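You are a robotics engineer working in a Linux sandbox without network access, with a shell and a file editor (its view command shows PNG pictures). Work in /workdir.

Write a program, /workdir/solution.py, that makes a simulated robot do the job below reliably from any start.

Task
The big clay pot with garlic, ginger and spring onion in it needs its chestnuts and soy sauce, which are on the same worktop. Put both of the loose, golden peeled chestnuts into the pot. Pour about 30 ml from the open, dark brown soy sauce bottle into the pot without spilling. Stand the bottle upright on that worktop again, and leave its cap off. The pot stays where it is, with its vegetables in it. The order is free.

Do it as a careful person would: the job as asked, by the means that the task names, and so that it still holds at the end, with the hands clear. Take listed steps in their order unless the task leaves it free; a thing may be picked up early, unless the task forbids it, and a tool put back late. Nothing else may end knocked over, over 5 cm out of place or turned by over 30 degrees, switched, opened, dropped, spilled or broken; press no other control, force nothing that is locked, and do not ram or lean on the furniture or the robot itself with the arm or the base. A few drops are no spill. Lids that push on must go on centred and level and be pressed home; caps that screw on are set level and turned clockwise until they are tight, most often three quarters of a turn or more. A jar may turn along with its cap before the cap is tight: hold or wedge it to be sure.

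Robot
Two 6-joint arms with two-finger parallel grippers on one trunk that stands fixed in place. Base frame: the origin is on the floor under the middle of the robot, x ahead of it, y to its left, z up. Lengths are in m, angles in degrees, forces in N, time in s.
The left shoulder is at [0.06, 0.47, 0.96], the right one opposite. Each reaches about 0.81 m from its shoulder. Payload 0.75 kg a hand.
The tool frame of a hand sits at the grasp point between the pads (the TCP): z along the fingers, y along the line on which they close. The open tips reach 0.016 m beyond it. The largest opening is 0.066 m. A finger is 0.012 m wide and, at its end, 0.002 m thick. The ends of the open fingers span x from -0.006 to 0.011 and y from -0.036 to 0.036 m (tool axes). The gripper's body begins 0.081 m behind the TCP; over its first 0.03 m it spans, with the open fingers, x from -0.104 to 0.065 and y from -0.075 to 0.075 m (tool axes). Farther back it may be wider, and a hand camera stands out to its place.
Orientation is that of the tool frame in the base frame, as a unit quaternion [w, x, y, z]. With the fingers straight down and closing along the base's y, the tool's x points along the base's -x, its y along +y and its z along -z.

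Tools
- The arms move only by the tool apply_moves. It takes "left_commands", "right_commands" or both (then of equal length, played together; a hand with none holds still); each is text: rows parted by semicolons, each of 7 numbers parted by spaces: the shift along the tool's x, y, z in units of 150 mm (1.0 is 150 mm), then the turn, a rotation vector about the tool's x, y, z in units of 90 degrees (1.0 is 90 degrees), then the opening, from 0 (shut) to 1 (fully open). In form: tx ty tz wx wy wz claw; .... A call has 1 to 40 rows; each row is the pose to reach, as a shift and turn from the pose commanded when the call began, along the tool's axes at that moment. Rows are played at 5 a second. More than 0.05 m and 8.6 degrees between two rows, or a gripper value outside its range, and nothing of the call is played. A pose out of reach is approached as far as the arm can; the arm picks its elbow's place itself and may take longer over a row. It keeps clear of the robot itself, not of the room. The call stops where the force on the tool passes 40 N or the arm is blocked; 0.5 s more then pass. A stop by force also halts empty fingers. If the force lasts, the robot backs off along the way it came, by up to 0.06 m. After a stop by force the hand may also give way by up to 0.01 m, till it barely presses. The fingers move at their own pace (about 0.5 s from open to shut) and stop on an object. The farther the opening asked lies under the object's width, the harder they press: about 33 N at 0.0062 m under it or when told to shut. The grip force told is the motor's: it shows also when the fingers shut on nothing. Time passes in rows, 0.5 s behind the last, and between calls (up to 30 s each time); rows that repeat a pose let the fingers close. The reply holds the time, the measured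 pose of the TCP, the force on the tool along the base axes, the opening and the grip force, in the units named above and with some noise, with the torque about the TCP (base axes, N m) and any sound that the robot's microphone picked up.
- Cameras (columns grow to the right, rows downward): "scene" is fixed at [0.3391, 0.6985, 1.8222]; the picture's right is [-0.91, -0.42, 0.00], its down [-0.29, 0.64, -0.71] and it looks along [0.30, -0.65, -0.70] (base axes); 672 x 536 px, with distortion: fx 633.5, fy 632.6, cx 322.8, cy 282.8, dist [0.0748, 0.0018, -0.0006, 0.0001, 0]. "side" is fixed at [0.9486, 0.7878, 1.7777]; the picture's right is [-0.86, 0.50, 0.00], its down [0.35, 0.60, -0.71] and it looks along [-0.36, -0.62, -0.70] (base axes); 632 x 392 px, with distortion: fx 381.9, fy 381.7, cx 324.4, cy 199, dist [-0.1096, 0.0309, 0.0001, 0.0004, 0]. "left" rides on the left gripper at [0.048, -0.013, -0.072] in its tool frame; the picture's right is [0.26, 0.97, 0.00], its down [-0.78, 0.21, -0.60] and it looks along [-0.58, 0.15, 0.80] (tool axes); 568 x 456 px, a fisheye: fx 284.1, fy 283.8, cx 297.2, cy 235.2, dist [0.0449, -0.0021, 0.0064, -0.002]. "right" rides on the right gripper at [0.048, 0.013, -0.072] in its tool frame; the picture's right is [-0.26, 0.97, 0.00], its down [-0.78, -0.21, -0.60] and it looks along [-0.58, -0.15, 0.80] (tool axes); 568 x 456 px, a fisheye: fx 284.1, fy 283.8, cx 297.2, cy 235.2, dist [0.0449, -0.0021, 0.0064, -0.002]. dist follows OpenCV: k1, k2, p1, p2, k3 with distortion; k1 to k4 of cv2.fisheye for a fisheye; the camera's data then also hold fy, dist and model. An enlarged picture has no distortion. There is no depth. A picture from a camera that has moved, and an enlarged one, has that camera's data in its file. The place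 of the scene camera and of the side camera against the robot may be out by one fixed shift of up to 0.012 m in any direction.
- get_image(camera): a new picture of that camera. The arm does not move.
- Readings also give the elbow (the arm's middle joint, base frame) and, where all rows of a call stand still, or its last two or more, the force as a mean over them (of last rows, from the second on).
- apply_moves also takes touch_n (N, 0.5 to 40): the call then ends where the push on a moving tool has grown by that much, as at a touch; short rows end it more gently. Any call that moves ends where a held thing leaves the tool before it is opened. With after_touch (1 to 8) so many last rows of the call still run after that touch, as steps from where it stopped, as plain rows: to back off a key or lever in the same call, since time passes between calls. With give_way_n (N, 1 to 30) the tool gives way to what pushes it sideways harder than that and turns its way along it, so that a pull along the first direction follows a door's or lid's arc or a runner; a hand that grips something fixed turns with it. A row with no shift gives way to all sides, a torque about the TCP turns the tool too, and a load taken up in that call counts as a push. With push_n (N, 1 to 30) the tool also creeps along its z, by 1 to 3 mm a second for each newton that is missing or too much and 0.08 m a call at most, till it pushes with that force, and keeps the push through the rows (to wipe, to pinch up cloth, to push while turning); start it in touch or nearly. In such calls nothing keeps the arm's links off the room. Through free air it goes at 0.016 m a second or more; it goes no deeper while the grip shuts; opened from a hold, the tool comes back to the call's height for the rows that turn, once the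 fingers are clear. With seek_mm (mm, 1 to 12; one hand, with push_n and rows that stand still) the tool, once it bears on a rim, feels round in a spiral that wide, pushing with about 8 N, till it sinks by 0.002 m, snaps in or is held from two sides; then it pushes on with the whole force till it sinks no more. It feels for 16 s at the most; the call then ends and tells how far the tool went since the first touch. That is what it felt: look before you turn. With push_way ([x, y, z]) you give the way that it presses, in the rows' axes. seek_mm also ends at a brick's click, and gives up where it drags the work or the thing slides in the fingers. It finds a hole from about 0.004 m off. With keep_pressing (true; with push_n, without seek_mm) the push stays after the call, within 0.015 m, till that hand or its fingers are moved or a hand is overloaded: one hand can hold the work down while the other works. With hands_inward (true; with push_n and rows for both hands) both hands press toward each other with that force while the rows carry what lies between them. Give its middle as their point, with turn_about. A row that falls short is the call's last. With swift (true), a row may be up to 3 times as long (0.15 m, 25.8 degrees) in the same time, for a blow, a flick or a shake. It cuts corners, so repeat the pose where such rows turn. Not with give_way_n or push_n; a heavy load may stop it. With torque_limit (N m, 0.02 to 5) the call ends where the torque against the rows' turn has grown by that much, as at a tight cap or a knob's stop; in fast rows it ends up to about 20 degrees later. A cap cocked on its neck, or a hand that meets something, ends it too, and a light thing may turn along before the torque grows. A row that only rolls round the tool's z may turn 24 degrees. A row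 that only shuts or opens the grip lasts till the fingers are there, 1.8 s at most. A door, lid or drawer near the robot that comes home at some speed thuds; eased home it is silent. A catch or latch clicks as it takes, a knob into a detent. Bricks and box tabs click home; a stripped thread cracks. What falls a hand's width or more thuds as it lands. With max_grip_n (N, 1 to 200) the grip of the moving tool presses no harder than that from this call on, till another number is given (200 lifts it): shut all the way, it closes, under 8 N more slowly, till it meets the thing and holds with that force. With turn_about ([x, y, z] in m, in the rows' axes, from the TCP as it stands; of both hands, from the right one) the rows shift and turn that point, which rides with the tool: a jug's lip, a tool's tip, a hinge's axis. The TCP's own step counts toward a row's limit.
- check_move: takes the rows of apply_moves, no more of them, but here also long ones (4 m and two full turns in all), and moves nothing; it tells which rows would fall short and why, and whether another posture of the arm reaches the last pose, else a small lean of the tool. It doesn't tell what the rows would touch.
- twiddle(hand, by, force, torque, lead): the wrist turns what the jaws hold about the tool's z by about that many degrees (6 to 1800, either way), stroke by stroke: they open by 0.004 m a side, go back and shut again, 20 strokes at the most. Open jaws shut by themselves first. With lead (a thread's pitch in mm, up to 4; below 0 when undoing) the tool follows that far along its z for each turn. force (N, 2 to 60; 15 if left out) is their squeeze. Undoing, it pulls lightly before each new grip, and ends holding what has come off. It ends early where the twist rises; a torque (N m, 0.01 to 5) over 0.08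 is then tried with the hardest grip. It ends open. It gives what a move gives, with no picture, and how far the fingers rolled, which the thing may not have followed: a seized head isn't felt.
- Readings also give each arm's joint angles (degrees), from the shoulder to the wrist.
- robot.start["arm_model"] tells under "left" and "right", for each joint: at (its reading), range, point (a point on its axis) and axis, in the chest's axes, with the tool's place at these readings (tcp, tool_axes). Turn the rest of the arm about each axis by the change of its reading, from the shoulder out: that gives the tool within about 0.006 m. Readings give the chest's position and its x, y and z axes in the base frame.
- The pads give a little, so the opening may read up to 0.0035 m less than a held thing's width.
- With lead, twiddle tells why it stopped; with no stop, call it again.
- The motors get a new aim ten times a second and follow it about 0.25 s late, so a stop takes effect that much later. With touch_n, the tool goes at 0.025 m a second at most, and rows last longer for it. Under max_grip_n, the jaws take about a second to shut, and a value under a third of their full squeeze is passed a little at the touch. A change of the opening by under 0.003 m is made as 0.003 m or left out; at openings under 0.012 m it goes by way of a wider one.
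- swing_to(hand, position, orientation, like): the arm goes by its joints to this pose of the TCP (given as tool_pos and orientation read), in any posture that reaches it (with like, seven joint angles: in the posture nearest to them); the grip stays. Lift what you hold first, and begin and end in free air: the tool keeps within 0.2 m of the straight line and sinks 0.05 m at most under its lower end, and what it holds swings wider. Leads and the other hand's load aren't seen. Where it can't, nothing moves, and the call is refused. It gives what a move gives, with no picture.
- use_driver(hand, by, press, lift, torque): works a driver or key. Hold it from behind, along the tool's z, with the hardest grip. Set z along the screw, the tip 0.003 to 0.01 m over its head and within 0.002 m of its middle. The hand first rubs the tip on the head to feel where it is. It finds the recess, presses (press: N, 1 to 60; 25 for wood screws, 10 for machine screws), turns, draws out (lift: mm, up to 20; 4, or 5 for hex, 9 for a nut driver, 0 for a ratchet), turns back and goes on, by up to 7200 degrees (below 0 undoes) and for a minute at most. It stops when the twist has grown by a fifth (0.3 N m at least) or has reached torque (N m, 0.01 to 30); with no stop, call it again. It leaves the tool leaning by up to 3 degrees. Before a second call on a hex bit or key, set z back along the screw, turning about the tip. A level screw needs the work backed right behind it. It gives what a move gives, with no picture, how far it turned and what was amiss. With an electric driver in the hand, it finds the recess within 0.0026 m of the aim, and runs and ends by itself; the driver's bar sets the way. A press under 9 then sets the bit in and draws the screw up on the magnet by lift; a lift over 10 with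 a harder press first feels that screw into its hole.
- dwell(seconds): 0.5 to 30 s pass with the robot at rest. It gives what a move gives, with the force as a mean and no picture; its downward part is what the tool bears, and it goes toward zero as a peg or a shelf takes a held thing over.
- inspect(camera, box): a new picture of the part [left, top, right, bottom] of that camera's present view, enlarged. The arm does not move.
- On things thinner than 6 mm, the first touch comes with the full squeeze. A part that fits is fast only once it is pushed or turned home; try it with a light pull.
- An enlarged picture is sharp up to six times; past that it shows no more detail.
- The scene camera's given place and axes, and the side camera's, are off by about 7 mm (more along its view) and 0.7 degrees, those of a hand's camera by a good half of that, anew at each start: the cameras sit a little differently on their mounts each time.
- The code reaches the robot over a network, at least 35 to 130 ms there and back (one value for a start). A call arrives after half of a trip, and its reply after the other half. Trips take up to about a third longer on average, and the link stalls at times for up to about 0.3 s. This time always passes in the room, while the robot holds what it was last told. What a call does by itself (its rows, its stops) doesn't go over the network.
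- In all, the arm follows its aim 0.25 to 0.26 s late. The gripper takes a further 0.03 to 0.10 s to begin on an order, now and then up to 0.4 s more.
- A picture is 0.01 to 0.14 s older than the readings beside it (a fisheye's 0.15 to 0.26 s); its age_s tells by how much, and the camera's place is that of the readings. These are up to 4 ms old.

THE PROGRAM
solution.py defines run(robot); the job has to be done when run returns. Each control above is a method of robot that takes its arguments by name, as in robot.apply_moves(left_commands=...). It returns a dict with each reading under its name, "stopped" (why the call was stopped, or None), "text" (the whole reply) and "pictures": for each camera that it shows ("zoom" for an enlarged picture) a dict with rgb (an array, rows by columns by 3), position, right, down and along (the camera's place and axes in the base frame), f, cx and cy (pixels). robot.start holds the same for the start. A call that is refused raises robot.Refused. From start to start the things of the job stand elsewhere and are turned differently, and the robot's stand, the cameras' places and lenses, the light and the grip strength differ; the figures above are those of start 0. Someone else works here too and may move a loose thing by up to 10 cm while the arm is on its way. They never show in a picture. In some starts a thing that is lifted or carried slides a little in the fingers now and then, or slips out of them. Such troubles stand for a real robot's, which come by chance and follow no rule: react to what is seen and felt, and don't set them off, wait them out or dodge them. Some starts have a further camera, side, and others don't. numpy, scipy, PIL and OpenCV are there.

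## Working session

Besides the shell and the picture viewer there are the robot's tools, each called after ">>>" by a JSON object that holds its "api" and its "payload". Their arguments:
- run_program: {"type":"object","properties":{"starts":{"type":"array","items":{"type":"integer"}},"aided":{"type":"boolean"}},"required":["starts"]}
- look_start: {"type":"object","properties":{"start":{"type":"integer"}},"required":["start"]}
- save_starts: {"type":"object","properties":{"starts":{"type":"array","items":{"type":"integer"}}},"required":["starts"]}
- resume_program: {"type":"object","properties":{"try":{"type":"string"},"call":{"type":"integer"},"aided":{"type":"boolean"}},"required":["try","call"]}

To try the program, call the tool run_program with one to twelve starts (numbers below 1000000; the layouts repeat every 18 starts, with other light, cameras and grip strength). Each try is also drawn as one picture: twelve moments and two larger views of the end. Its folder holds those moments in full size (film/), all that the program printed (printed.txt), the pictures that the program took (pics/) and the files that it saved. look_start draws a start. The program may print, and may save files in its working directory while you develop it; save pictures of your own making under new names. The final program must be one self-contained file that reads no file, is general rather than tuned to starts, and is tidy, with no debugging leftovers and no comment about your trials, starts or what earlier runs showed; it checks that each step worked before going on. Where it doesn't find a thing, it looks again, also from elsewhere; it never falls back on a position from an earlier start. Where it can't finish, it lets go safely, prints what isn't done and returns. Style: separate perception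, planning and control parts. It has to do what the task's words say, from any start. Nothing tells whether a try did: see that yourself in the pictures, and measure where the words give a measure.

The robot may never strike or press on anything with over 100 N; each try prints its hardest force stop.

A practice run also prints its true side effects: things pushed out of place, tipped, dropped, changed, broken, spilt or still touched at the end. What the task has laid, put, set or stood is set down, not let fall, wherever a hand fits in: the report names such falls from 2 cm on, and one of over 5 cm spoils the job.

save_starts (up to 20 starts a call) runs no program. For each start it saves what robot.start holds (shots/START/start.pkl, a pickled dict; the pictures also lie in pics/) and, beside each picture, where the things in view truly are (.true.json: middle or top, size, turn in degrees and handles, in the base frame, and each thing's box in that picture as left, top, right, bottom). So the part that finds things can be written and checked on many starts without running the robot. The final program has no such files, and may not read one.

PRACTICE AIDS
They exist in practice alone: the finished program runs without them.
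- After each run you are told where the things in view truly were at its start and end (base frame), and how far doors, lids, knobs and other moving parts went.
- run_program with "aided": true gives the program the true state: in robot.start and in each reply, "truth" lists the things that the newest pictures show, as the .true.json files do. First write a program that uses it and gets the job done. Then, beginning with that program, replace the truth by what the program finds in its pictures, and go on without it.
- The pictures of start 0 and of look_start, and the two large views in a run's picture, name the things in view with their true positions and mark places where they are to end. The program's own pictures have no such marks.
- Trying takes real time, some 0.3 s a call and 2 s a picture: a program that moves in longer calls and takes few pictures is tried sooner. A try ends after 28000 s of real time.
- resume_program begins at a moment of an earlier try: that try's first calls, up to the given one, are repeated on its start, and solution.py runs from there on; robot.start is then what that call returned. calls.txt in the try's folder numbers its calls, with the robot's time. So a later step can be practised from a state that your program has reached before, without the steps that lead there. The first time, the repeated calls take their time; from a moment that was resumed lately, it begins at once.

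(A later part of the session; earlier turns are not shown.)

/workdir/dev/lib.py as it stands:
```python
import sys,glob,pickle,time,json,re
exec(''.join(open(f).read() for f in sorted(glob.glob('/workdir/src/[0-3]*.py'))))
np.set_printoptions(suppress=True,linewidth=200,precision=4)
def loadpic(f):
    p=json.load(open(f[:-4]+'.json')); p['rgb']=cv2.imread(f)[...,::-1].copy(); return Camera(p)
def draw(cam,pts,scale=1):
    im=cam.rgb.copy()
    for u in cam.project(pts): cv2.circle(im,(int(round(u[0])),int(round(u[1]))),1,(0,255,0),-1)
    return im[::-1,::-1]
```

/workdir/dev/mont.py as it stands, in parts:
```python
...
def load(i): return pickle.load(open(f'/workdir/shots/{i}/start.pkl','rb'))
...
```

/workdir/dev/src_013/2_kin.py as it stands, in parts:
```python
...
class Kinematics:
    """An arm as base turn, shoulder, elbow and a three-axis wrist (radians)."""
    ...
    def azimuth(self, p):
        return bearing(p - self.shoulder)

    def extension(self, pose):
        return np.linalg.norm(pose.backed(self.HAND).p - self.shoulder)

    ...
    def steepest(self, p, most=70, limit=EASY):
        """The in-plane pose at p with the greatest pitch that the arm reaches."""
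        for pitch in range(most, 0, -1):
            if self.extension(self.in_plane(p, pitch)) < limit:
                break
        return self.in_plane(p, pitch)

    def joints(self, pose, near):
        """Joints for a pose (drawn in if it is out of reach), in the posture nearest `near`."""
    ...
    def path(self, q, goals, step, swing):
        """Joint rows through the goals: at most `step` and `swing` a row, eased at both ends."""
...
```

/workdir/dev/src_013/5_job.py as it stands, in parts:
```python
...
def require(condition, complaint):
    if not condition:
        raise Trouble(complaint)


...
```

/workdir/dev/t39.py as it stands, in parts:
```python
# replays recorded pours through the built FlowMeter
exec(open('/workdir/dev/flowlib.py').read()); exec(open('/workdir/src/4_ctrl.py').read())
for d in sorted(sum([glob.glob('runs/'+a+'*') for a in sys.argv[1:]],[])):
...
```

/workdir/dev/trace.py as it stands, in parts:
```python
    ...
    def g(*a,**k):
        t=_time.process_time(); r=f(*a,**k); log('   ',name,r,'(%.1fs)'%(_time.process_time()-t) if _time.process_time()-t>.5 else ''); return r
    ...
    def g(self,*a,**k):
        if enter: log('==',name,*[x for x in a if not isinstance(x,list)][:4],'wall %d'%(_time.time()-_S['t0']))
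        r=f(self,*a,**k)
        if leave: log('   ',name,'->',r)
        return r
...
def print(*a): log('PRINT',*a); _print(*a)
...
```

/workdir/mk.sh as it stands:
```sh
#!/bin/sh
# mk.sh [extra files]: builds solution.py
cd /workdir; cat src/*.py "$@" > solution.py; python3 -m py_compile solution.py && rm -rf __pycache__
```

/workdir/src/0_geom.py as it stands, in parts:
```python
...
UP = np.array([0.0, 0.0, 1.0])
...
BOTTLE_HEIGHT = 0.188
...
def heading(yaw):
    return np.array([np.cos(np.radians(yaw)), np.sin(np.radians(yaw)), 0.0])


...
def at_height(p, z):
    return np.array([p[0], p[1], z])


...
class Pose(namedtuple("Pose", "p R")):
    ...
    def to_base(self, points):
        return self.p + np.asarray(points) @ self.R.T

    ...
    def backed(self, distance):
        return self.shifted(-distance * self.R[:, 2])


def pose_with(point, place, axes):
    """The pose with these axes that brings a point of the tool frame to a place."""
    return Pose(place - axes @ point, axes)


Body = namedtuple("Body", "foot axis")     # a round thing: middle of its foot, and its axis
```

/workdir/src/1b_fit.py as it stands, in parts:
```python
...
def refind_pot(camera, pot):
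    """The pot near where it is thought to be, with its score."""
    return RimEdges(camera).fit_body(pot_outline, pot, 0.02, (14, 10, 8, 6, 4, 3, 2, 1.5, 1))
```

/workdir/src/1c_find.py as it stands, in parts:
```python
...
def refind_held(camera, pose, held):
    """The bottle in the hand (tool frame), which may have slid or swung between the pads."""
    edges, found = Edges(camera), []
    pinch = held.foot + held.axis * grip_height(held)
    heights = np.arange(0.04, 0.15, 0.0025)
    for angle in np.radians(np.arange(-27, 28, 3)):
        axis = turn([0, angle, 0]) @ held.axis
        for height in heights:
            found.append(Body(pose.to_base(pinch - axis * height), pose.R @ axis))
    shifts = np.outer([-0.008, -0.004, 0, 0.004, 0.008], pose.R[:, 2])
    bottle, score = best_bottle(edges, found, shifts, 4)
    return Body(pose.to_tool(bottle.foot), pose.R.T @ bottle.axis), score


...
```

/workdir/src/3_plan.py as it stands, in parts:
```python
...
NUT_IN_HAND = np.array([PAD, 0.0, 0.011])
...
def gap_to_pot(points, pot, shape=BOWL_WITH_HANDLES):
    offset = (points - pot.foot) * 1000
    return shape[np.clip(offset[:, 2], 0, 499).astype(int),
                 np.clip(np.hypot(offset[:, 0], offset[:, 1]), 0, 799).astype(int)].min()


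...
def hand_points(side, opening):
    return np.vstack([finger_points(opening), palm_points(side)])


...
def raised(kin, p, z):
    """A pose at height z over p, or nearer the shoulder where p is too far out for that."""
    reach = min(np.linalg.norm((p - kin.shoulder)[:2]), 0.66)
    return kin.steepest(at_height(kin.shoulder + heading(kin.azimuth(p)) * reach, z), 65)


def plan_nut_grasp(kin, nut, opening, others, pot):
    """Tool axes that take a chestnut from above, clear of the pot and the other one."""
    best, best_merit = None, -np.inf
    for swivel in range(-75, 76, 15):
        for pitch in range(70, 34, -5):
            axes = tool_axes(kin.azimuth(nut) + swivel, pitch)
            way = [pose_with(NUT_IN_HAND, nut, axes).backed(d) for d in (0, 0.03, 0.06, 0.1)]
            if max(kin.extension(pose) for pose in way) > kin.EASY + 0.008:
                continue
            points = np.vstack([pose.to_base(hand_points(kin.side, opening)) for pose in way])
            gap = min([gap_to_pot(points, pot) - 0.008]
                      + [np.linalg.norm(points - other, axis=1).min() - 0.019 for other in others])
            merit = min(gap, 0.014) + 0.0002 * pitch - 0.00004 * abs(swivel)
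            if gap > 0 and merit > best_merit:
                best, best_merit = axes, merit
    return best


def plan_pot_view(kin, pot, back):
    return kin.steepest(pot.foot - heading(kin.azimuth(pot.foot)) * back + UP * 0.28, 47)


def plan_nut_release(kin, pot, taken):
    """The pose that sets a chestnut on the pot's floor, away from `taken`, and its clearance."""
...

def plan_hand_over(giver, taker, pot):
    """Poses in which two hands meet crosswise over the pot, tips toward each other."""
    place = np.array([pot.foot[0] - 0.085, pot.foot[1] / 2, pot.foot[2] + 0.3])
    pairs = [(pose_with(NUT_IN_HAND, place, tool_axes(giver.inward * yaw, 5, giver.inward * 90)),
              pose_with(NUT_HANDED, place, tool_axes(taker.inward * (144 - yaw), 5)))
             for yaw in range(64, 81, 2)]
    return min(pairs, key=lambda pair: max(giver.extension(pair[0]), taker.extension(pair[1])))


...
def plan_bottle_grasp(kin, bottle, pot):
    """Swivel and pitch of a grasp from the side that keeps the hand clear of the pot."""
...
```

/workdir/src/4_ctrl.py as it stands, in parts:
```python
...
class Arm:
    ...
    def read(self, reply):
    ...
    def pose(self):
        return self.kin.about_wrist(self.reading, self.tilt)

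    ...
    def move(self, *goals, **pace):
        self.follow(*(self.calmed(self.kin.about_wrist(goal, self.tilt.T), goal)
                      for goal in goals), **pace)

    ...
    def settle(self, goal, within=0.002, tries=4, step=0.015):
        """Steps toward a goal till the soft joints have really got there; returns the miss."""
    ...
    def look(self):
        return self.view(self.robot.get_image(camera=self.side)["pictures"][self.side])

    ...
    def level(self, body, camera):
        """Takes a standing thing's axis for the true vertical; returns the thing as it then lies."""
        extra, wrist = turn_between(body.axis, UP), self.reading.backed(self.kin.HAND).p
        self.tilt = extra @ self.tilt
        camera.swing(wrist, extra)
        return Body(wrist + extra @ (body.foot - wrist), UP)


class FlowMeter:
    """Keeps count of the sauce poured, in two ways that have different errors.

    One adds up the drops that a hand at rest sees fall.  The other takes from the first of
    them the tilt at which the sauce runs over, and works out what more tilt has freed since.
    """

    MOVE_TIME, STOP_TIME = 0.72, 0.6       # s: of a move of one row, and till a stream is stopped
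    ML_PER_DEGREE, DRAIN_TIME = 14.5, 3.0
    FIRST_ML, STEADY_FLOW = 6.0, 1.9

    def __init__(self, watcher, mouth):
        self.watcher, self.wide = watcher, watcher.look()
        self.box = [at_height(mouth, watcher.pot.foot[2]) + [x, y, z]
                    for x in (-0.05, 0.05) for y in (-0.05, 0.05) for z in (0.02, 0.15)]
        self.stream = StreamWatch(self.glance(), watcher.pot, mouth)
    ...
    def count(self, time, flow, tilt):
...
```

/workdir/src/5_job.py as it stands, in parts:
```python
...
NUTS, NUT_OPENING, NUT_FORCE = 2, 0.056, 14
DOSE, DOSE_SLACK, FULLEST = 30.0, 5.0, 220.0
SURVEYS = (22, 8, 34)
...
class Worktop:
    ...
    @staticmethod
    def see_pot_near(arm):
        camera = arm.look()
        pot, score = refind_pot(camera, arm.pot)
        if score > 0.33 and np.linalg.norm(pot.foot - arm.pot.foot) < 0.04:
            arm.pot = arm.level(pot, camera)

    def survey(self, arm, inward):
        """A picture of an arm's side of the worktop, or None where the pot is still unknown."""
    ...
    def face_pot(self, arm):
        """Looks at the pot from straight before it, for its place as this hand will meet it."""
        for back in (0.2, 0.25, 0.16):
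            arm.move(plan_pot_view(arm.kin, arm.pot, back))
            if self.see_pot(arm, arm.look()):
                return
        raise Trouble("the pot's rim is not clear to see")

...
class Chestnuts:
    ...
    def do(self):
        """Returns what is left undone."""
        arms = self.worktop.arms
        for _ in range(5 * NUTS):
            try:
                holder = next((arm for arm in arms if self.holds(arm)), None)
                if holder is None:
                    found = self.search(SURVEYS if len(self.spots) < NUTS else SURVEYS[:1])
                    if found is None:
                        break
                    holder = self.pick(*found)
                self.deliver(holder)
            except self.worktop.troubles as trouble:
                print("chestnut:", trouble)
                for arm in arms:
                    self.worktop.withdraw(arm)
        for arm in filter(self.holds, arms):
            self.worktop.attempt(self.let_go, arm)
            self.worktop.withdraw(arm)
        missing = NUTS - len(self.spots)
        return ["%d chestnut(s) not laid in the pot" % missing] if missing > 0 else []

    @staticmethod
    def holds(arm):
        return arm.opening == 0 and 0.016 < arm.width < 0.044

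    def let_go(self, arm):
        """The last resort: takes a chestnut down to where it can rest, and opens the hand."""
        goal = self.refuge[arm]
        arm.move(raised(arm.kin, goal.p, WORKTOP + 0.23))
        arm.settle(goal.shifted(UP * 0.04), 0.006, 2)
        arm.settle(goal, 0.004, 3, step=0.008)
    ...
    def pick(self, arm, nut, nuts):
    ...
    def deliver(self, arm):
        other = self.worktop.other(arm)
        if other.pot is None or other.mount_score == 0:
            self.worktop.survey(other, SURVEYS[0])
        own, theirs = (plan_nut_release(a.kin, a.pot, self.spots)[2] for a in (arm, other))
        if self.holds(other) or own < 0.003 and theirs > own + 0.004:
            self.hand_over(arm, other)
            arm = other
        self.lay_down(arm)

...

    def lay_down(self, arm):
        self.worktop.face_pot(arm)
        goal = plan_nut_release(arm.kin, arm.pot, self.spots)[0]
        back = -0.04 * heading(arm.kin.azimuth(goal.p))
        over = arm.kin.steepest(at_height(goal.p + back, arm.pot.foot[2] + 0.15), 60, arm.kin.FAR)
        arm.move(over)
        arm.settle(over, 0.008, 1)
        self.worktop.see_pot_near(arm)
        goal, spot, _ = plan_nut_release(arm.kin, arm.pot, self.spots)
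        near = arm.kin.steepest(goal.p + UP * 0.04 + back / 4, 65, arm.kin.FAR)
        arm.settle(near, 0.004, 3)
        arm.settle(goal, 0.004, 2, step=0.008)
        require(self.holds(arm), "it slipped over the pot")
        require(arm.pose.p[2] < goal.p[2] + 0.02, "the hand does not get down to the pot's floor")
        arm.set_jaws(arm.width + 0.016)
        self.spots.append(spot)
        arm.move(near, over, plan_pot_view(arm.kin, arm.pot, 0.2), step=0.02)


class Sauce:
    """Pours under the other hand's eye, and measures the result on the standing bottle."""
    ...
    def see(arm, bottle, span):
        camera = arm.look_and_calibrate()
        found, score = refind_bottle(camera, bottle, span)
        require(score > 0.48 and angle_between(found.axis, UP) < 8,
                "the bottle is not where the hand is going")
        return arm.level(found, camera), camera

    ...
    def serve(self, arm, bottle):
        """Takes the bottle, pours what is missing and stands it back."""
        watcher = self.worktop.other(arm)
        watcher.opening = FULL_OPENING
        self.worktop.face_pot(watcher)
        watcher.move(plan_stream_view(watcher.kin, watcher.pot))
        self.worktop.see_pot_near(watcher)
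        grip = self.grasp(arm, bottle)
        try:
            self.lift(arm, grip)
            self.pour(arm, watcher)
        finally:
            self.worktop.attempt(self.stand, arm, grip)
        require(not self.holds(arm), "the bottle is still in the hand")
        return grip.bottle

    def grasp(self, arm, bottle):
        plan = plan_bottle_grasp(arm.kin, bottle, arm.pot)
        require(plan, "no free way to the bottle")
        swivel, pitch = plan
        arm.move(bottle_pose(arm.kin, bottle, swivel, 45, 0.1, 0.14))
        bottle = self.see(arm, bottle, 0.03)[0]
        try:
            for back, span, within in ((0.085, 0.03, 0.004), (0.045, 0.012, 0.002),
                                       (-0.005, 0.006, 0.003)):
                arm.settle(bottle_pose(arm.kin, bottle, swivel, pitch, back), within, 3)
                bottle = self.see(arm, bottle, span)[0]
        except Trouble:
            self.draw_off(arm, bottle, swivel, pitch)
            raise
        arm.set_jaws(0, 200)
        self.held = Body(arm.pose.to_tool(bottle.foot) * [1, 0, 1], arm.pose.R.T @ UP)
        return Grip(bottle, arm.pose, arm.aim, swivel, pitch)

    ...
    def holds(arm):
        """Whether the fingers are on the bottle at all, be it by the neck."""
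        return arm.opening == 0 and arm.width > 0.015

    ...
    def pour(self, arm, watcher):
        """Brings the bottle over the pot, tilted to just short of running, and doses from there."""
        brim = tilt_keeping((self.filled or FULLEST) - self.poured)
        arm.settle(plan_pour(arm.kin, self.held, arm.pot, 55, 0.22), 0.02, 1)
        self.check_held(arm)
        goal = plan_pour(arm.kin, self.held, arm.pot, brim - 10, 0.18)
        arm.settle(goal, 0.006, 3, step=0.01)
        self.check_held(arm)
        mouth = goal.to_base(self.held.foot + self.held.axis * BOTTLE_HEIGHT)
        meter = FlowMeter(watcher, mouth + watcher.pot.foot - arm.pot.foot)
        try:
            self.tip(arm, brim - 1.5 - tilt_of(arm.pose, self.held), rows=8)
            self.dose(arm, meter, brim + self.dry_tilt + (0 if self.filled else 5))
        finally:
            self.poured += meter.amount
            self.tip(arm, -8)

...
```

```bash
cd /workdir && grep -h -i "left the tool\|leaves the tool\|slip\|thud" runs/*/log.txt | cut -c1-200 | sort | uniq -c | sort -rn | head; grep -n "refind_held" runs/018_start114/log.txt | cut -c1-150; grep -n "refind_held\|== \|PRINT" runs/026_start1005/log.txt | tail -14 | cut -c1-150
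```

```text
      8    TEXT heard: thud
      1 SOUND 99.1 heard: thud, thud
      1 SOUND 170.2 heard: thud
      1 SOUND 151.5 heard: thud
      1 SOUND 134.1 heard: thud
      1 SOUND 110.6 heard: thud
      1    TEXT heard: thud, thud
64:    refind_held (Body([ 0.106  -0.0016  0.0214] [-0.951  0.009 -0.31 ]), 0.6542) (2.0s)
67:    refind_held (Body([ 0.1049 -0.002   0.0209] [-0.951  0.012 -0.308]), 0.6609) (1.8s)
137:    refind_held (Body([ 0.0818 -0.0015  0.0149] [-0.969  0.007 -0.247]), 0.7352) (1.8s)
140:    refind_held (Body([ 0.0815 -0.002   0.0151] [-0.969  0.008 -0.248]), 0.7001) (2.3s)
144:    refind_held (Body([ 0.0818 -0.0023  0.0152] [-0.969  0.012 -0.247]), 0.6997) (2.0s)
148:    refind_held (Body([ 0.0817 -0.0022  0.0156] [-0.968  0.015 -0.25 ]), 0.6961) (1.7s)
193:    refind_held (Body([ 0.0817 -0.0017  0.0153] [-0.969  0.008 -0.249]), 0.6832) (1.6s)
196:    refind_held (Body([ 0.0869 -0.0012  0.0148] [-0.961 -0.004 -0.278]), 0.7032) (1.6s)
210:== grasp right Body([ 0.5349 -0.2759  0.9061] ax [0. 0.]) wall 297
230:== lift right (Body([ 0.5372 -0.2791  0.8992] ax [0. 0.]), Pose([ 0.5442 -0.2789  0.9833] y21 p16), Pose([ 0.5463 -0.2777  0.9857] y21 p15), 0, 15
233:    refind_held (Body([ 0.0844 -0.0004  0.0155] [-0.963 -0.007 -0.27 ]), 0.5603) (1.6s)
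236:    refind_held (Body([0.0808 0.0004 0.0121] [-0.971 -0.017 -0.24 ]), 0.6883) (1.5s)
237:== pour right left wall 351
240:    refind_held (Body([0.0782 0.0005 0.0126] [-0.97  -0.02  -0.242]), 0.6319) (1.6s)
244:    refind_held (Body([0.0775 0.0005 0.0108] [-0.973 -0.018 -0.231]), 0.625) (1.6s)
272:== stand right (Body([ 0.5372 -0.2791  0.8992] ax [0. 0.]), Pose([ 0.5442 -0.2789  0.9833] y21 p16), Pose([ 0.5463 -0.2777  0.9857] y21 p15), 0, 1
276:    refind_held (Body([0.0674 0.0007 0.0059] [-0.984 -0.028 -0.179]), 0.5845) (1.9s)
279:    refind_held (Body([ 0.0808 -0.0002  0.0113] [-0.968 -0.011 -0.251]), 0.6121) (1.6s)
288:== gauge right Body([ 0.5372 -0.2791  0.8992] ax [0. 0.]) wall 2030
301:PRINT about 30 ml of sauce poured
302:== park wall 2050
305:PRINT Done.
```

```bash
cd /workdir && grep -h refind_pot runs/026*/log.txt | sed 's/.*), \([0-9.]*\)).*/\1/' | sort | tr '\n' ' '; echo; grep -h "    find_pot" runs/026*/log.txt | sed 's/.*), \([0-9.]*\)).*/\1/' | sort | head -8 | tr '\n' ' '; ls shots | tr '\n' ' '; cat > dev/t41.py <<'E'
# coverage of the grasp plans for things moved by up to 10 cm
exec(open('/workdir/dev/lib.py').read())
start=pickle.load(open('shots/0/start.pkl','rb')); K=[Kinematics(start,s) for s in ('left','right')]
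for py in (-.08,.02):
    pot=Body(np.array([.625,py,.91]),UP); print('pot y',py)
    for x in np.arange(.79,.49,-.02):
        row=''
        for y in np.arange(py+.44,py-.42,-.02):
            p=np.array([x,y,.921]); r=np.hypot(x-.625,y-py)
            if y>py:
                if r<.14: row+=' .'; continue
                a=plan_nut_grasp(K[0],p,.056,[],pot); row+=' -' if a is None else '%2d'%(np.degrees(np.arcsin(-a[2,2]))/10+.01)
            else:
                if r<.185: row+=' .'; continue
                a=plan_bottle_grasp(K[1],Body(at_height(p,.91),UP),pot); row+=' -' if a is None else '%2d'%(a[0]/10)
        print('%.2f'%x,row)
E
python3 dev/t41.py
```

```text
0.4427 0.4485 0.5107 0.5107 0.5152 0.5256 0.5257 0.5429 0.559 0.5827 0.6085 0.6217 0.6347 0.6554 0.7035 0.7062 0.7608 0.775 0.8035 0.8105 0.8121 0.8121 0.816 0.8231 0.8351 
0.663 0.7032 0.7104 0.7108 0.7146 0.7178 0.7181 0.72 0 1 10 11 12 13 14 15 16 17 2 3 4 5 6 7 8 9 pot y -0.08
0.79  4 3 3 3 - - - - - - - - - - - - - - - - - - . . . . . - - - - 1 1 1 0 0 0 0 0 0 0 0 0
0.77  4 4 4 4 4 3 3 3 - - - - - - - - - - - - - - . . . . . . - - - 2 1 1 0 0 0 0 0 0 0 0 0
0.75  5 5 5 4 4 4 4 4 3 3 - - - - - - - - - . . . . . . . . . . - - 3 2 1 0 0 0 0 0 0 0 0 0
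0.73  5 5 5 5 5 5 5 4 4 4 3 - - - - - - - . . . . . . . . . . . . - - 3 1 0 0 0 0 0 0 0 0 0
0.71  6 6 6 6 5 5 5 5 5 4 4 4 3 - - - - . . . . . . . . . . . . . . - 4 1 0 0 0 0 0 0 0 0 0
0.69  6 6 6 6 6 6 6 5 5 5 5 4 3 - - - . . . . . . . . . . . . . . . - - 1 0 0 0 0 0 0 0 0 0
0.67  7 7 7 7 6 6 6 6 6 5 5 4 4 3 - - . . . . . . . . . . . . . . . - - 1 0 0 0 0 0 0 0 0 0
0.65  7 7 7 7 7 7 7 6 6 6 6 5 5 3 3 - . . . . . . . . . . . . . . . . - 0 0 0 0 0 0 0 0 0 0
0.63  7 7 7 7 7 7 7 7 7 6 6 5 5 4 3 - . . . . . . . . . . . . . . . . - 0 0 0 0 0 0 0 0 0 0
0.61  7 7 7 7 7 7 7 7 7 7 6 6 5 4 3 4 . . . . . . . . . . . . . . . . 4 0 0 0 0 0 0 0 0 0 0
0.59  7 7 7 7 7 7 7 7 7 7 7 6 6 5 3 4 . . . . . . . . . . . . . . . . 3 0 0 0 0 0 0 0 0 0 0
0.57  7 7 7 7 7 7 7 7 7 7 7 6 6 5 4 3 . . . . . . . . . . . . . . . 4 2 0 0 0 0 0 0 0 0 0 0
0.55  7 7 7 7 7 7 7 7 7 7 7 7 6 5 4 3 4 . . . . . . . . . . . . . . 3 0 0 0 0 0 0 0 0 0 0 0
0.53  7 7 7 7 7 7 7 7 7 7 7 7 6 6 5 4 3 . . . . . . . . . . . . . 3 1 0 0 0 0 0 0 0 0 0 0 0
0.51  7 7 7 7 7 7 7 7 7 7 7 7 7 6 5 4 4 3 4 . . . . . . . . . . . 1 0 0 0 0 0 0 0 0 0 0 0 0
0.49  7 7 7 7 7 7 7 7 7 7 7 7 7 7 6 5 5 4 3 3 4 . . . . . . . . 0 0 0 0 0 0 0 0 0 0 0 0 0 0
pot y 0.02
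0.79  4 4 4 4 4 4 3 3 3 - - - - - - - - - - - - - . . . . . - - - - - - 0 0 0 0 0 0 0 0 0 0
0.77  4 4 4 4 4 4 4 4 4 4 3 - - - - - - - - - - - . . . . . . - - - - 1 0 0 0 0 0 0 0 0 0 0
0.75  5 5 5 5 5 5 5 5 4 4 4 3 - - - - - - - . . . . . . . . . . - - - 1 0 0 0 0 0 0 0 0 0 0
0.73  6 6 6 5 5 5 5 5 5 5 5 4 3 - - - - - . . . . . . . . . . . . - - 2 0 0 0 0 0 0 0 0 0 0
0.71  6 6 6 6 6 6 6 6 6 5 5 4 3 - - - - . . . . . . . . . . . . . . - 3 0 0 0 0 0 0 0 0 0 0
0.69  7 7 7 7 6 6 6 6 6 6 5 5 4 3 - - . . . . . . . . . . . . . . . - 4 0 0 0 0 0 0 0 0 0 0
0.67  7 7 7 7 7 7 7 7 7 6 6 5 5 4 3 - . . . . . . . . . . . . . . . - 4 0 0 0 0 0 0 0 0 0 0
0.65  7 7 7 7 7 7 7 7 7 7 6 6 5 4 3 - . . . . . . . . . . . . . . . . 4 0 0 0 0 0 0 0 0 0 0
0.63  7 7 7 7 7 7 7 7 7 7 7 6 5 4 3 - . . . . . . . . . . . . . . . . 4 0 0 0 0 0 0 0 0 0 0
0.61  7 7 7 7 7 7 7 7 7 7 7 6 5 5 3 4 . . . . . . . . . . . . . . . . 3 0 0 0 0 0 0 0 0 0 0
0.59  7 7 7 7 7 7 7 7 7 7 7 6 5 5 3 4 . . . . . . . . . . . . . . . . 2 0 0 0 0 0 0 0 0 0 0
0.57  7 7 7 7 7 7 7 7 7 7 7 6 5 5 4 3 . . . . . . . . . . . . . . . 3 1 0 0 0 0 0 0 0 0 0 0
0.55  7 7 7 7 7 7 7 7 7 7 7 6 6 5 4 3 4 . . . . . . . . . . . . . . 2 0 0 0 0 0 0 0 0 0 0 0
0.53  7 7 7 7 7 7 7 7 7 7 7 7 6 6 5 4 3 . . . . . . . . . . . . . 2 0 0 0 0 0 0 0 0 0 0 0 0
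0.51  7 7 7 7 7 7 7 7 7 7 7 7 7 6 5 5 4 3 4 . . . . . . . . . . . 0 0 0 0 0 0 0 0 0 0 0 0 0
0.49  7 7 7 7 7 7 7 7 7 7 7 7 7 7 6 5 5 4 3 3 4 . . . . . . . . 0 0 0 0 0 0 0 0 0 0 0 0 0 0
```

```bash
cd /workdir && python3 - <<'E'
def sub(p,*pairs):
    s=open(p).read()
    for a,b in pairs:
        assert s.count(a)==1,(p,a,s.count(a)); s=s.replace(a,b)
    open(p,'w').write(s)
sub('src/4_ctrl.py',("MOVE_TIME, STOP_TIME = 0.72, 0.6 ","MOVE_TIME, STOP_TIME = 0.72, 0.3 "))
sub('src/1c_find.py',("heights = np.arange(0.04, 0.15, 0.0025)","heights = np.arange(0.04, 0.175, 0.0025)"))
sub('src/3_plan.py',('''            if max(kin.extension(pose) for pose in way) > kin.EASY + 0.008:
                continue
''','''            stretch = max(kin.extension(pose) for pose in way)
            if stretch > kin.STRETCH:
                continue
'''),('''            merit = min(gap, 0.014) + 0.0002 * pitch - 0.00004 * abs(swivel)
            if gap > 0 and merit > best_merit:
''','''            merit = (min(gap, 0.014) + 2 * min(gap, 0) - 2 * max(stretch - kin.EASY - 0.005, 0)
                     + 0.0002 * pitch - 0.00004 * abs(swivel))
            if gap > -0.006 and merit > best_merit:
'''))
sub('src/5_job.py',
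("DOSE, DOSE_SLACK, FULLEST = 30.0, 5.0, 220.0","DOSE, DOSE_SLACK, FULLEST = 30.0, 5.5, 220.0"),
('''    def see_pot_near(arm):
        camera = arm.look()
        pot, score = refind_pot(camera, arm.pot)
        if score > 0.33 and np.linalg.norm(pot.foot - arm.pot.foot) < 0.04:
            arm.pot = arm.level(pot, camera)
''','''    def see_pot_again(arm):
        """The same from close by; False unless the rim is about where it was seen before."""
        camera = arm.look()
        pot, score = refind_pot(camera, arm.pot)
        if score < 0.33 or np.linalg.norm(pot.foot - arm.pot.foot) > 0.03:
            return False
        arm.pot = arm.level(pot, camera)
        return True
'''),
('''                    holder = self.pick(*found)
''','''                    self.worktop.face_pot(self.layer(found[0]))
                    holder = self.pick(*found)
'''),
('''        return ["%d chestnut(s) not laid in the pot" % missing] if missing > 0 else []
''','''        return ["%d chestnut(s) not laid in the pot" % missing] if missing > 0 else []

    def layer(self, arm):
        """The arm to lay a chestnut in: the one that has it, unless the other reaches in better."""
        other = self.worktop.other(arm)
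        if other.pot is None or other.mount_score == 0:
            self.worktop.survey(other, SURVEYS[0])
        own, theirs = (plan_nut_release(a.kin, a.pot or arm.pot, self.spots)[2]
                       for a in (arm, other))
        return other if other.pot and own < 0.003 and theirs > own + 0.004 else arm
'''),
('''        if other.pot is None or other.mount_score == 0:
            self.worktop.survey(other, SURVEYS[0])
        own, theirs = (plan_nut_release(a.kin, a.pot, self.spots)[2] for a in (arm, other))
        if self.holds(other) or own < 0.003 and theirs > own + 0.004:
''','''        if self.holds(other) or self.layer(arm) is other:
'''),
('''        self.worktop.face_pot(arm)
        goal = plan_nut_release(arm.kin, arm.pot, self.spots)[0]
        back = -0.04 * heading(arm.kin.azimuth(goal.p))
        over = arm.kin.steepest(at_height(goal.p + back, arm.pot.foot[2] + 0.15), 60, arm.kin.FAR)
        arm.move(over)
        arm.settle(over, 0.008, 1)
        self.worktop.see_pot_near(arm)
        goal, spot, _ = plan_nut_release(arm.kin, arm.pot, self.spots)
        near = arm.kin.steepest(goal.p + UP * 0.04 + back / 4, 65, arm.kin.FAR)
        arm.settle(near, 0.004, 3)
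''','''        self.hover(arm)
        if not self.worktop.see_pot_again(arm):
            self.worktop.face_pot(arm)
            self.hover(arm)
        goal, spot, _ = plan_nut_release(arm.kin, arm.pot, self.spots)
        over, near = plan_way_in(arm.kin, arm.pot, goal)
        arm.settle(near, 0.004, 3)
'''),
('''    def lay_down(self, arm):
''','''    def hover(self, arm):
        goal = plan_nut_release(arm.kin, arm.pot, self.spots)[0]
        over = plan_way_in(arm.kin, arm.pot, goal)[0]
        arm.move(raised(arm.kin, over.p, over.p[2] + 0.05), over)
        arm.settle(over, 0.008, 1)

    def lay_down(self, arm):
'''),
('''        self.worktop.see_pot_near(watcher)
''','''        self.worktop.see_pot_again(watcher)
'''),
('''        plan = plan_bottle_grasp(arm.kin, bottle, arm.pot)
''','''        bottle = self.see(arm, bottle, 0.03)[0]
        plan = plan_bottle_grasp(arm.kin, bottle, arm.pot)
'''),
('''        mouth = goal.to_base(self.held.foot + self.held.axis * BOTTLE_HEIGHT)
        meter = FlowMeter(watcher, mouth + watcher.pot.foot - arm.pot.foot)
''','''        require(self.worktop.see_pot_again(watcher), "the pot is not where it was")
        mouth = goal.to_base(self.held.foot + self.held.axis * BOTTLE_HEIGHT)
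        meter = FlowMeter(watcher, mouth + watcher.pot.foot - arm.pot.foot)
'''))
sub('src/3_plan.py',('''def plan_hand_over(''','''def plan_way_in(kin, pot, goal):
    """Two poses on the way to a goal in the pot: over the rim, and just short of the goal."""
    back = -heading(kin.azimuth(goal.p))
    return (kin.steepest(at_height(goal.p + back * 0.04, pot.foot[2] + 0.15), 60, kin.FAR),
            kin.steepest(goal.p + UP * 0.04 + back * 0.01, 65, kin.FAR))


def plan_hand_over('''))
E
cat > dev/t42.py <<'E'
# clearance of the carry from the pick to the pose over the pot
exec(open('/workdir/dev/lib.py').read())
start=pickle.load(open('shots/0/start.pkl','rb')); K=[Kinematics(start,s) for s in ('left','right')]
def run(kin,poses,pot):
    q=kin.joints(poses[0],np.array([0,0,0,0,1.,0])); rows=kin.path(q,poses[1:],.035,7); P=[kin.pose(r) for r in rows]
    return len(rows),round(min(gap_to_pot(p.to_base(hand_points(kin.side,.03)),pot) for p in P)*1000),round(min(p.p[0] for p in P),3),round(max(p.p[2] for p in P),3),np.degrees(abs(rows).max(0)).round()
for py in (.02,.06,-.03,-.08):
    pot=Body(np.array([.625,py,.91]),UP)
    kin=K[py<0]; goal=plan_nut_release(kin,pot,[])[0]; over=plan_way_in(kin,pot,goal)[0]; via=raised(kin,over.p,over.p[2]+.05)
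    if py>0:
        for nut in ([.51,py+.2],[.65,py+.23],[.66,py+.33],[.52,py+.33]):
            nut=np.r_[nut,.921]; ax=plan_nut_grasp(kin,nut,.056,[],pot); g=pose_with(NUT_IN_HAND,nut,ax)
            print(py,nut,run(kin,[g,g.backed(.04),raised(kin,nut,nut[2]+.2),via,over],pot))
    else:
        gv,tk=plan_hand_over(K[0],K[1],pot); print(py,'taker',tk.p,run(kin,[tk,via,over],pot), 'view',plan_pot_view(kin,pot,.2).p,'giver',run(K[0],[raised(K[0],np.array([.52,py+.3,.92]),1.12),gv],pot))
E
python3 dev/t42.py; python3 dev/t41.py | head -12; sed -n 20,75p runs/026_start1008/log.txt | cut -c1-150
```

```text
0.02 [0.51  0.22  0.921] (15, 34, np.float64(0.5), np.float64(1.12), array([37., 45., 88.,  7., 77., 21.]))
0.02 [0.65  0.25  0.921] (16, 27, np.float64(0.597), np.float64(1.12), array([37., 45., 48., 15., 70., 38.]))
0.02 [0.66  0.35  0.921] (18, 49, np.float64(0.598), np.float64(1.12), array([37., 45., 54.,  0., 69.,  0.]))
0.02 [0.52  0.35  0.921] (18, 49, np.float64(0.507), np.float64(1.121), array([37., 45., 99.,  0., 74.,  0.]))
0.06 [0.51  0.26  0.921] (15, 32, np.float64(0.5), np.float64(1.12), array([34., 43., 93.,  8., 75., 21.]))
0.06 [0.65  0.29  0.921] (16, 30, np.float64(0.61), np.float64(1.12), array([34., 43., 63., 20., 63., 43.]))
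0.06 [0.66  0.39  0.921] (18, 58, np.float64(0.61), np.float64(1.12), array([34., 43., 57.,  0., 68.,  0.]))
0.06 [0.52  0.39  0.921] (19, 58, np.float64(0.506), np.float64(1.121), array([ 34.,  43., 101.,   0.,  74.,   0.]))
-0.03 taker [ 0.5384 -0.0205  1.213 ] (13, 52, np.float64(0.538), np.float64(1.206), array([36., 45., 53., 72., 57., 71.])) view [ 0.4672 -0.1529  1.19  ] giver (16, 95, np.float64(0.521), np.float64(1.211), array([35., 30., 65., 71., 76., 20.]))
-0.08 taker [ 0.539  -0.0457  1.213 ] (13, 63, np.float64(0.54), np.float64(1.205), array([33., 42., 52., 75., 65., 74.])) view [ 0.4604 -0.1936  1.19  ] giver (16, 98, np.float64(0.521), np.float64(1.211), array([39., 31., 58., 62., 78., 28.]))
pot y -0.08
0.79  3 3 3 3 3 3 3 - - - - - - - - - - - - - - - . . . . . - - - - 1 1 1 0 0 0 0 0 0 0 0 0
0.77  4 4 4 4 4 3 3 3 3 3 - - - - - - - - - - - - . . . . . . - - - 2 1 1 0 0 0 0 0 0 0 0 0
0.75  5 5 4 4 4 4 4 4 3 3 3 3 - - - - - - - . . . . . . . . . . - - 3 2 1 0 0 0 0 0 0 0 0 0
0.73  5 5 5 5 5 5 4 4 4 4 3 3 3 - - - - - . . . . . . . . . . . . - - 3 1 0 0 0 0 0 0 0 0 0
0.71  6 6 6 5 5 5 5 5 5 4 4 4 3 3 - - - . . . . . . . . . . . . . . - 4 1 0 0 0 0 0 0 0 0 0
0.69  6 6 6 6 6 6 5 5 5 5 4 4 3 3 - - . . . . . . . . . . . . . . . - - 1 0 0 0 0 0 0 0 0 0
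0.67  7 7 7 6 6 6 6 6 6 5 5 4 4 3 3 - . . . . . . . . . . . . . . . - - 1 0 0 0 0 0 0 0 0 0
0.65  7 7 7 7 7 7 6 6 6 6 6 5 4 3 3 3 . . . . . . . . . . . . . . . . - 0 0 0 0 0 0 0 0 0 0
0.63  7 7 7 7 7 7 7 7 7 6 6 5 5 4 3 3 . . . . . . . . . . . . . . . . - 0 0 0 0 0 0 0 0 0 0
0.61  7 7 7 7 7 7 7 7 7 7 6 6 5 4 3 4 . . . . . . . . . . . . . . . . 4 0 0 0 0 0 0 0 0 0 0
0.59  7 7 7 7 7 7 7 7 7 7 7 6 5 5 3 4 . . . . . . . . . . . . . . . . 3 0 0 0 0 0 0 0 0 0 0
 #9 get_image left
    nut_blob Blob([0.0993 0.1038] True) 
    locate_nut ([0.5796 0.2297 0.9029], 0.0197) 
 #10 t11.8 l n5 Pose([0.5616 0.2366 0.9763] y-24 p69) err [ 0. -1.  4.] [-0.5 -0.1  0.2] F [ 1. -0.  7.] w 0.0559 g0 q [-25  26  72   1  62  -1] 
 #11 t12.6 l n1 Pose([0.5602 0.2385 0.9691] y-24 p70) err [ 1. -1.  3.] [-0.5 -0.2  0.3] F [-4.  2.  2.] w 0.0559 g0 q [-25  26  73   1  61  -1] 
 #12 get_image left
    nut_blob Blob([0.1291 0.1364] True) 
    locate_nut ([0.5766 0.2298 0.9058], 0.0195) 
 #13 t14.1 l n4 Pose([0.5654 0.2361 0.9461] y-25 p70) err [1. 1. 4.] [-0.3 -0.3  0.2] F [ 3. -0.  6.] w 0.0559 g0 q [-25  28  74   0  58  -1] 
 #14 get_image left
    nut_blob Blob([0.1513 0.1622] True) 
    locate_nut ([0.5718 0.2299 0.9138], 0.0185) 
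 #15 t15.6 l n4 Pose([0.5694 0.2331 0.9277] y-24 p70) err [-1.  3.  7.] [-0.3 -0.1 -0.1] F [-18.   9.   6.] w 0.0559 g0 q [-25  30  74   1  56  -1] 
 #16 t16.4 l n1 Pose([0.5718 0.2312 0.9276] y-23 p70) err [1. 4. 9.] [-0.6 -0.2 -0.5] F [-20.  10.   7.] w 0.0562 g0 q [-25  31  73   1  56  -2] 
 #17 t17.2 l n1 Pose([0.5727 0.2302 0.9274] y-23 p70) err [ 4.  5. 11.] [-0.9 -0.5 -0.8] F [ 4. -1. 16.] w 0.0562 g1 q [-25  31  73   1  56  -2] 
 #18 get_image left
    nut_blob Blob([0.1826 0.1955] True) 
    locate_nut ([0.5697 0.2305 0.9176], 0.0179) 
 #19 t18.1 l n1 Pose([0.5716 0.2302 0.9276] y-24 p70) err [7. 4. 8.] [-1.  -0.7  0.3] F [14. -5. 12.] w 0.0564 g1 q [-25  31  73   1  56   0] 
 #20 t18.9 l n1 Pose([0.5673 0.2307 0.9276] y-25 p69) err [9. 3. 6.] [-0.8 -1.3  1.3] F [23. -9.  9.] w 0.0562 g1 q [-25  30  75   1  55   0] 
 #21 get_image left
    nut_blob Blob([0.1759 0.1895] True) 
    locate_nut ([0.5704 0.2297 0.9158], 0.0182) 
 #22 t21.0 l n1 Pose([0.5668 0.2355 0.9275] y-24 p70) err [8. 8. 5.] [-1.1 -0.8  0.4] F [5. 3. 4.] w 0.0338 g11 q [-25  30  75   1  55  -1] 
 #23 t23.5 l n10 Pose([0.5802 0.2276 1.0933] y-24 p64) err [-1. -0. -2.] [-0.3  0.4  0.2] F [-22.  11. -13.] w 0.0338 g12 q [-25  29  45   1  80   0] 
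== survey right 22 wall 37
 #24 t25.9 r n9 Pose([ 0.429  -0.3226  1.2686] y21 p61) err [-2. -2. -1.] [0.4 0.6 0.2] F [-12.  -6. -15.] w 0.066 g0 q [22  0 52  0 98  0] 
 #25 get_image right
    mount_error ([ 0.0005 -0.0008  0.0003], 0.8168) 
 #26 t27.3 r n1 Pose([ 0.4287 -0.3212  1.2695] y21 p60) err [-2. -1. -1.] [ 0.3  0.4 -0. ] F [-13.  -6. -16.] w 0.0 g26 q [22  0 52  0 98  0] 
 #27 get_image right
    find_pot (Body([ 0.6288 -0.0936  0.9033] ax [0.6 1.1]), 0.7921) 
    level right Body([ 0.6345 -0.0831  0.9117] ax [0. 0.]) tilt [ 1.1 -0.6  0. ] in tool [-94.5 139.3 384.2]
    plan_nut_release (Pose([ 0.6051 -0.0215  0.9269] y-42 p43), [-0.0107  0.0465 -0.    ], -0.0066) 
    plan_nut_release (Pose([ 0.6612 -0.0962  0.9547] y32 p50), [ 0.0311 -0.0104  0.    ], 0.0204) 
== hand_over left right wall 46
    plan_nut_release (Pose([ 0.6612 -0.0962  0.9547] y32 p50), [ 0.0311 -0.0104  0.    ], 0.0204) 
 #28 t32.2 r n18 Pose([ 0.5218 -0.1893  1.2291] y80 p6) err [-2.  1.  2.] [-0.3  0.6 -0.8] F [ 1. -0.  6.] w 0.0556 g0 q [ 11  16  72  82  70 -85] 
 #29 t36.1 l n16 Pose([ 0.5342 -0.0258  1.1824] y-64 p6) err [ 1. -1. -3.] [-0.6  0.   1. ] F [ 4. -2.  4.] w 0.0338 g12 q [-39  30  58 -72  26 -16] 
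 #30 t37.0 l n1 Pose([ 0.5339 -0.0269  1.1828] y-64 p5) err [ 2. -2. -6.] [-0.7  0.   0.5] F [ 5. -3.  4.] w 0.0338 g12 q [-39  30  58 -74  26 -16] 
== take right [ 0.5505 -0.0487  1.2089] axes(y80 p5) [0.0025 0.     0.006 ] wall 59
 #31 t37.8 r n1 Pose([ 0.528  -0.1841  1.2226] y80 p5) err [-1. -2.  2.] [ 0.   0.7 -0.6] F [ 2. -2.  5.] w 0.0556 g0 q [ 12  16  72  82  68 -85] 
 #32 get_image right
    nut_blob Blob([0.0745 0.0784] True) 
    locate_nut ([ 0.5385 -0.0331  1.1868], 0.0178) 
 #33 t40.1 r n8 Pose([ 0.5264 -0.1074  1.191 ] y80 p5) err [-0. -2. -3.] [0.2 1.1 0.3] F [-17.  -8.  -5.] w 0.0556 g0 q [ 21  21  71  83  59 -87] 
 #34 t40.9 r n1 Pose([ 0.5269 -0.1066  1.1947] y80 p5) err [ 1. -1. -4.] [0.2 1.1 0.3] F [-17.  -6.  -6.] w 0.0556 g0 q [ 21  21  70  83  59 -87] 
 #35 get_image right
    nut_blob Blob([0.1073 0.1121] False) 
    locate_nut ([ 0.5361 -0.0285  1.1891], 0.018) 
 #36 t42.6 r n5 Pose([ 0.5271 -0.0694  1.1949] y80 p5) err [-1. -1. -4.] [-0.1  0.9  0.2] F [-18. -11.  -7.] w 0.0556 g0 q [ 25  25  65  82  55 -85] 
 #37 get_image right
    nut_blob Blob([0.1348 0.1414] False) 
    locate_nut ([ 0.537  -0.0247  1.1899], 0.0183) 
 #38 t44.3 r n5 Pose([ 0.5362 -0.0301  1.1912] y80 p5) err [-0. -1. -4.] [-0.5  0.7 -0. ] F [-20. -14.  -6.] w 0.0556 g0 q [ 29  31  54  79  53 -80] 
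 #39 get_image right
```

```bash
cd /workdir && cat > dev/nopour.py <<'E'

# ---- development only: everything but the pour ----
class FlowMeter:
    amount=30.0
    def __init__(s,*a): pass
Sauce.tip=staticmethod(lambda *a,**k:None)
Sauce.dose=lambda *a:None
_gauge=Sauce.gauge
Sauce.gauge=lambda s,arm,bottle:(s.see(arm,bottle,.03)[0] if 0 else bottle,None) if s.poured else _gauge(s,arm,bottle)
E
./mk.sh dev/trace.py dev/nopour.py
```

```text
(no output)
```

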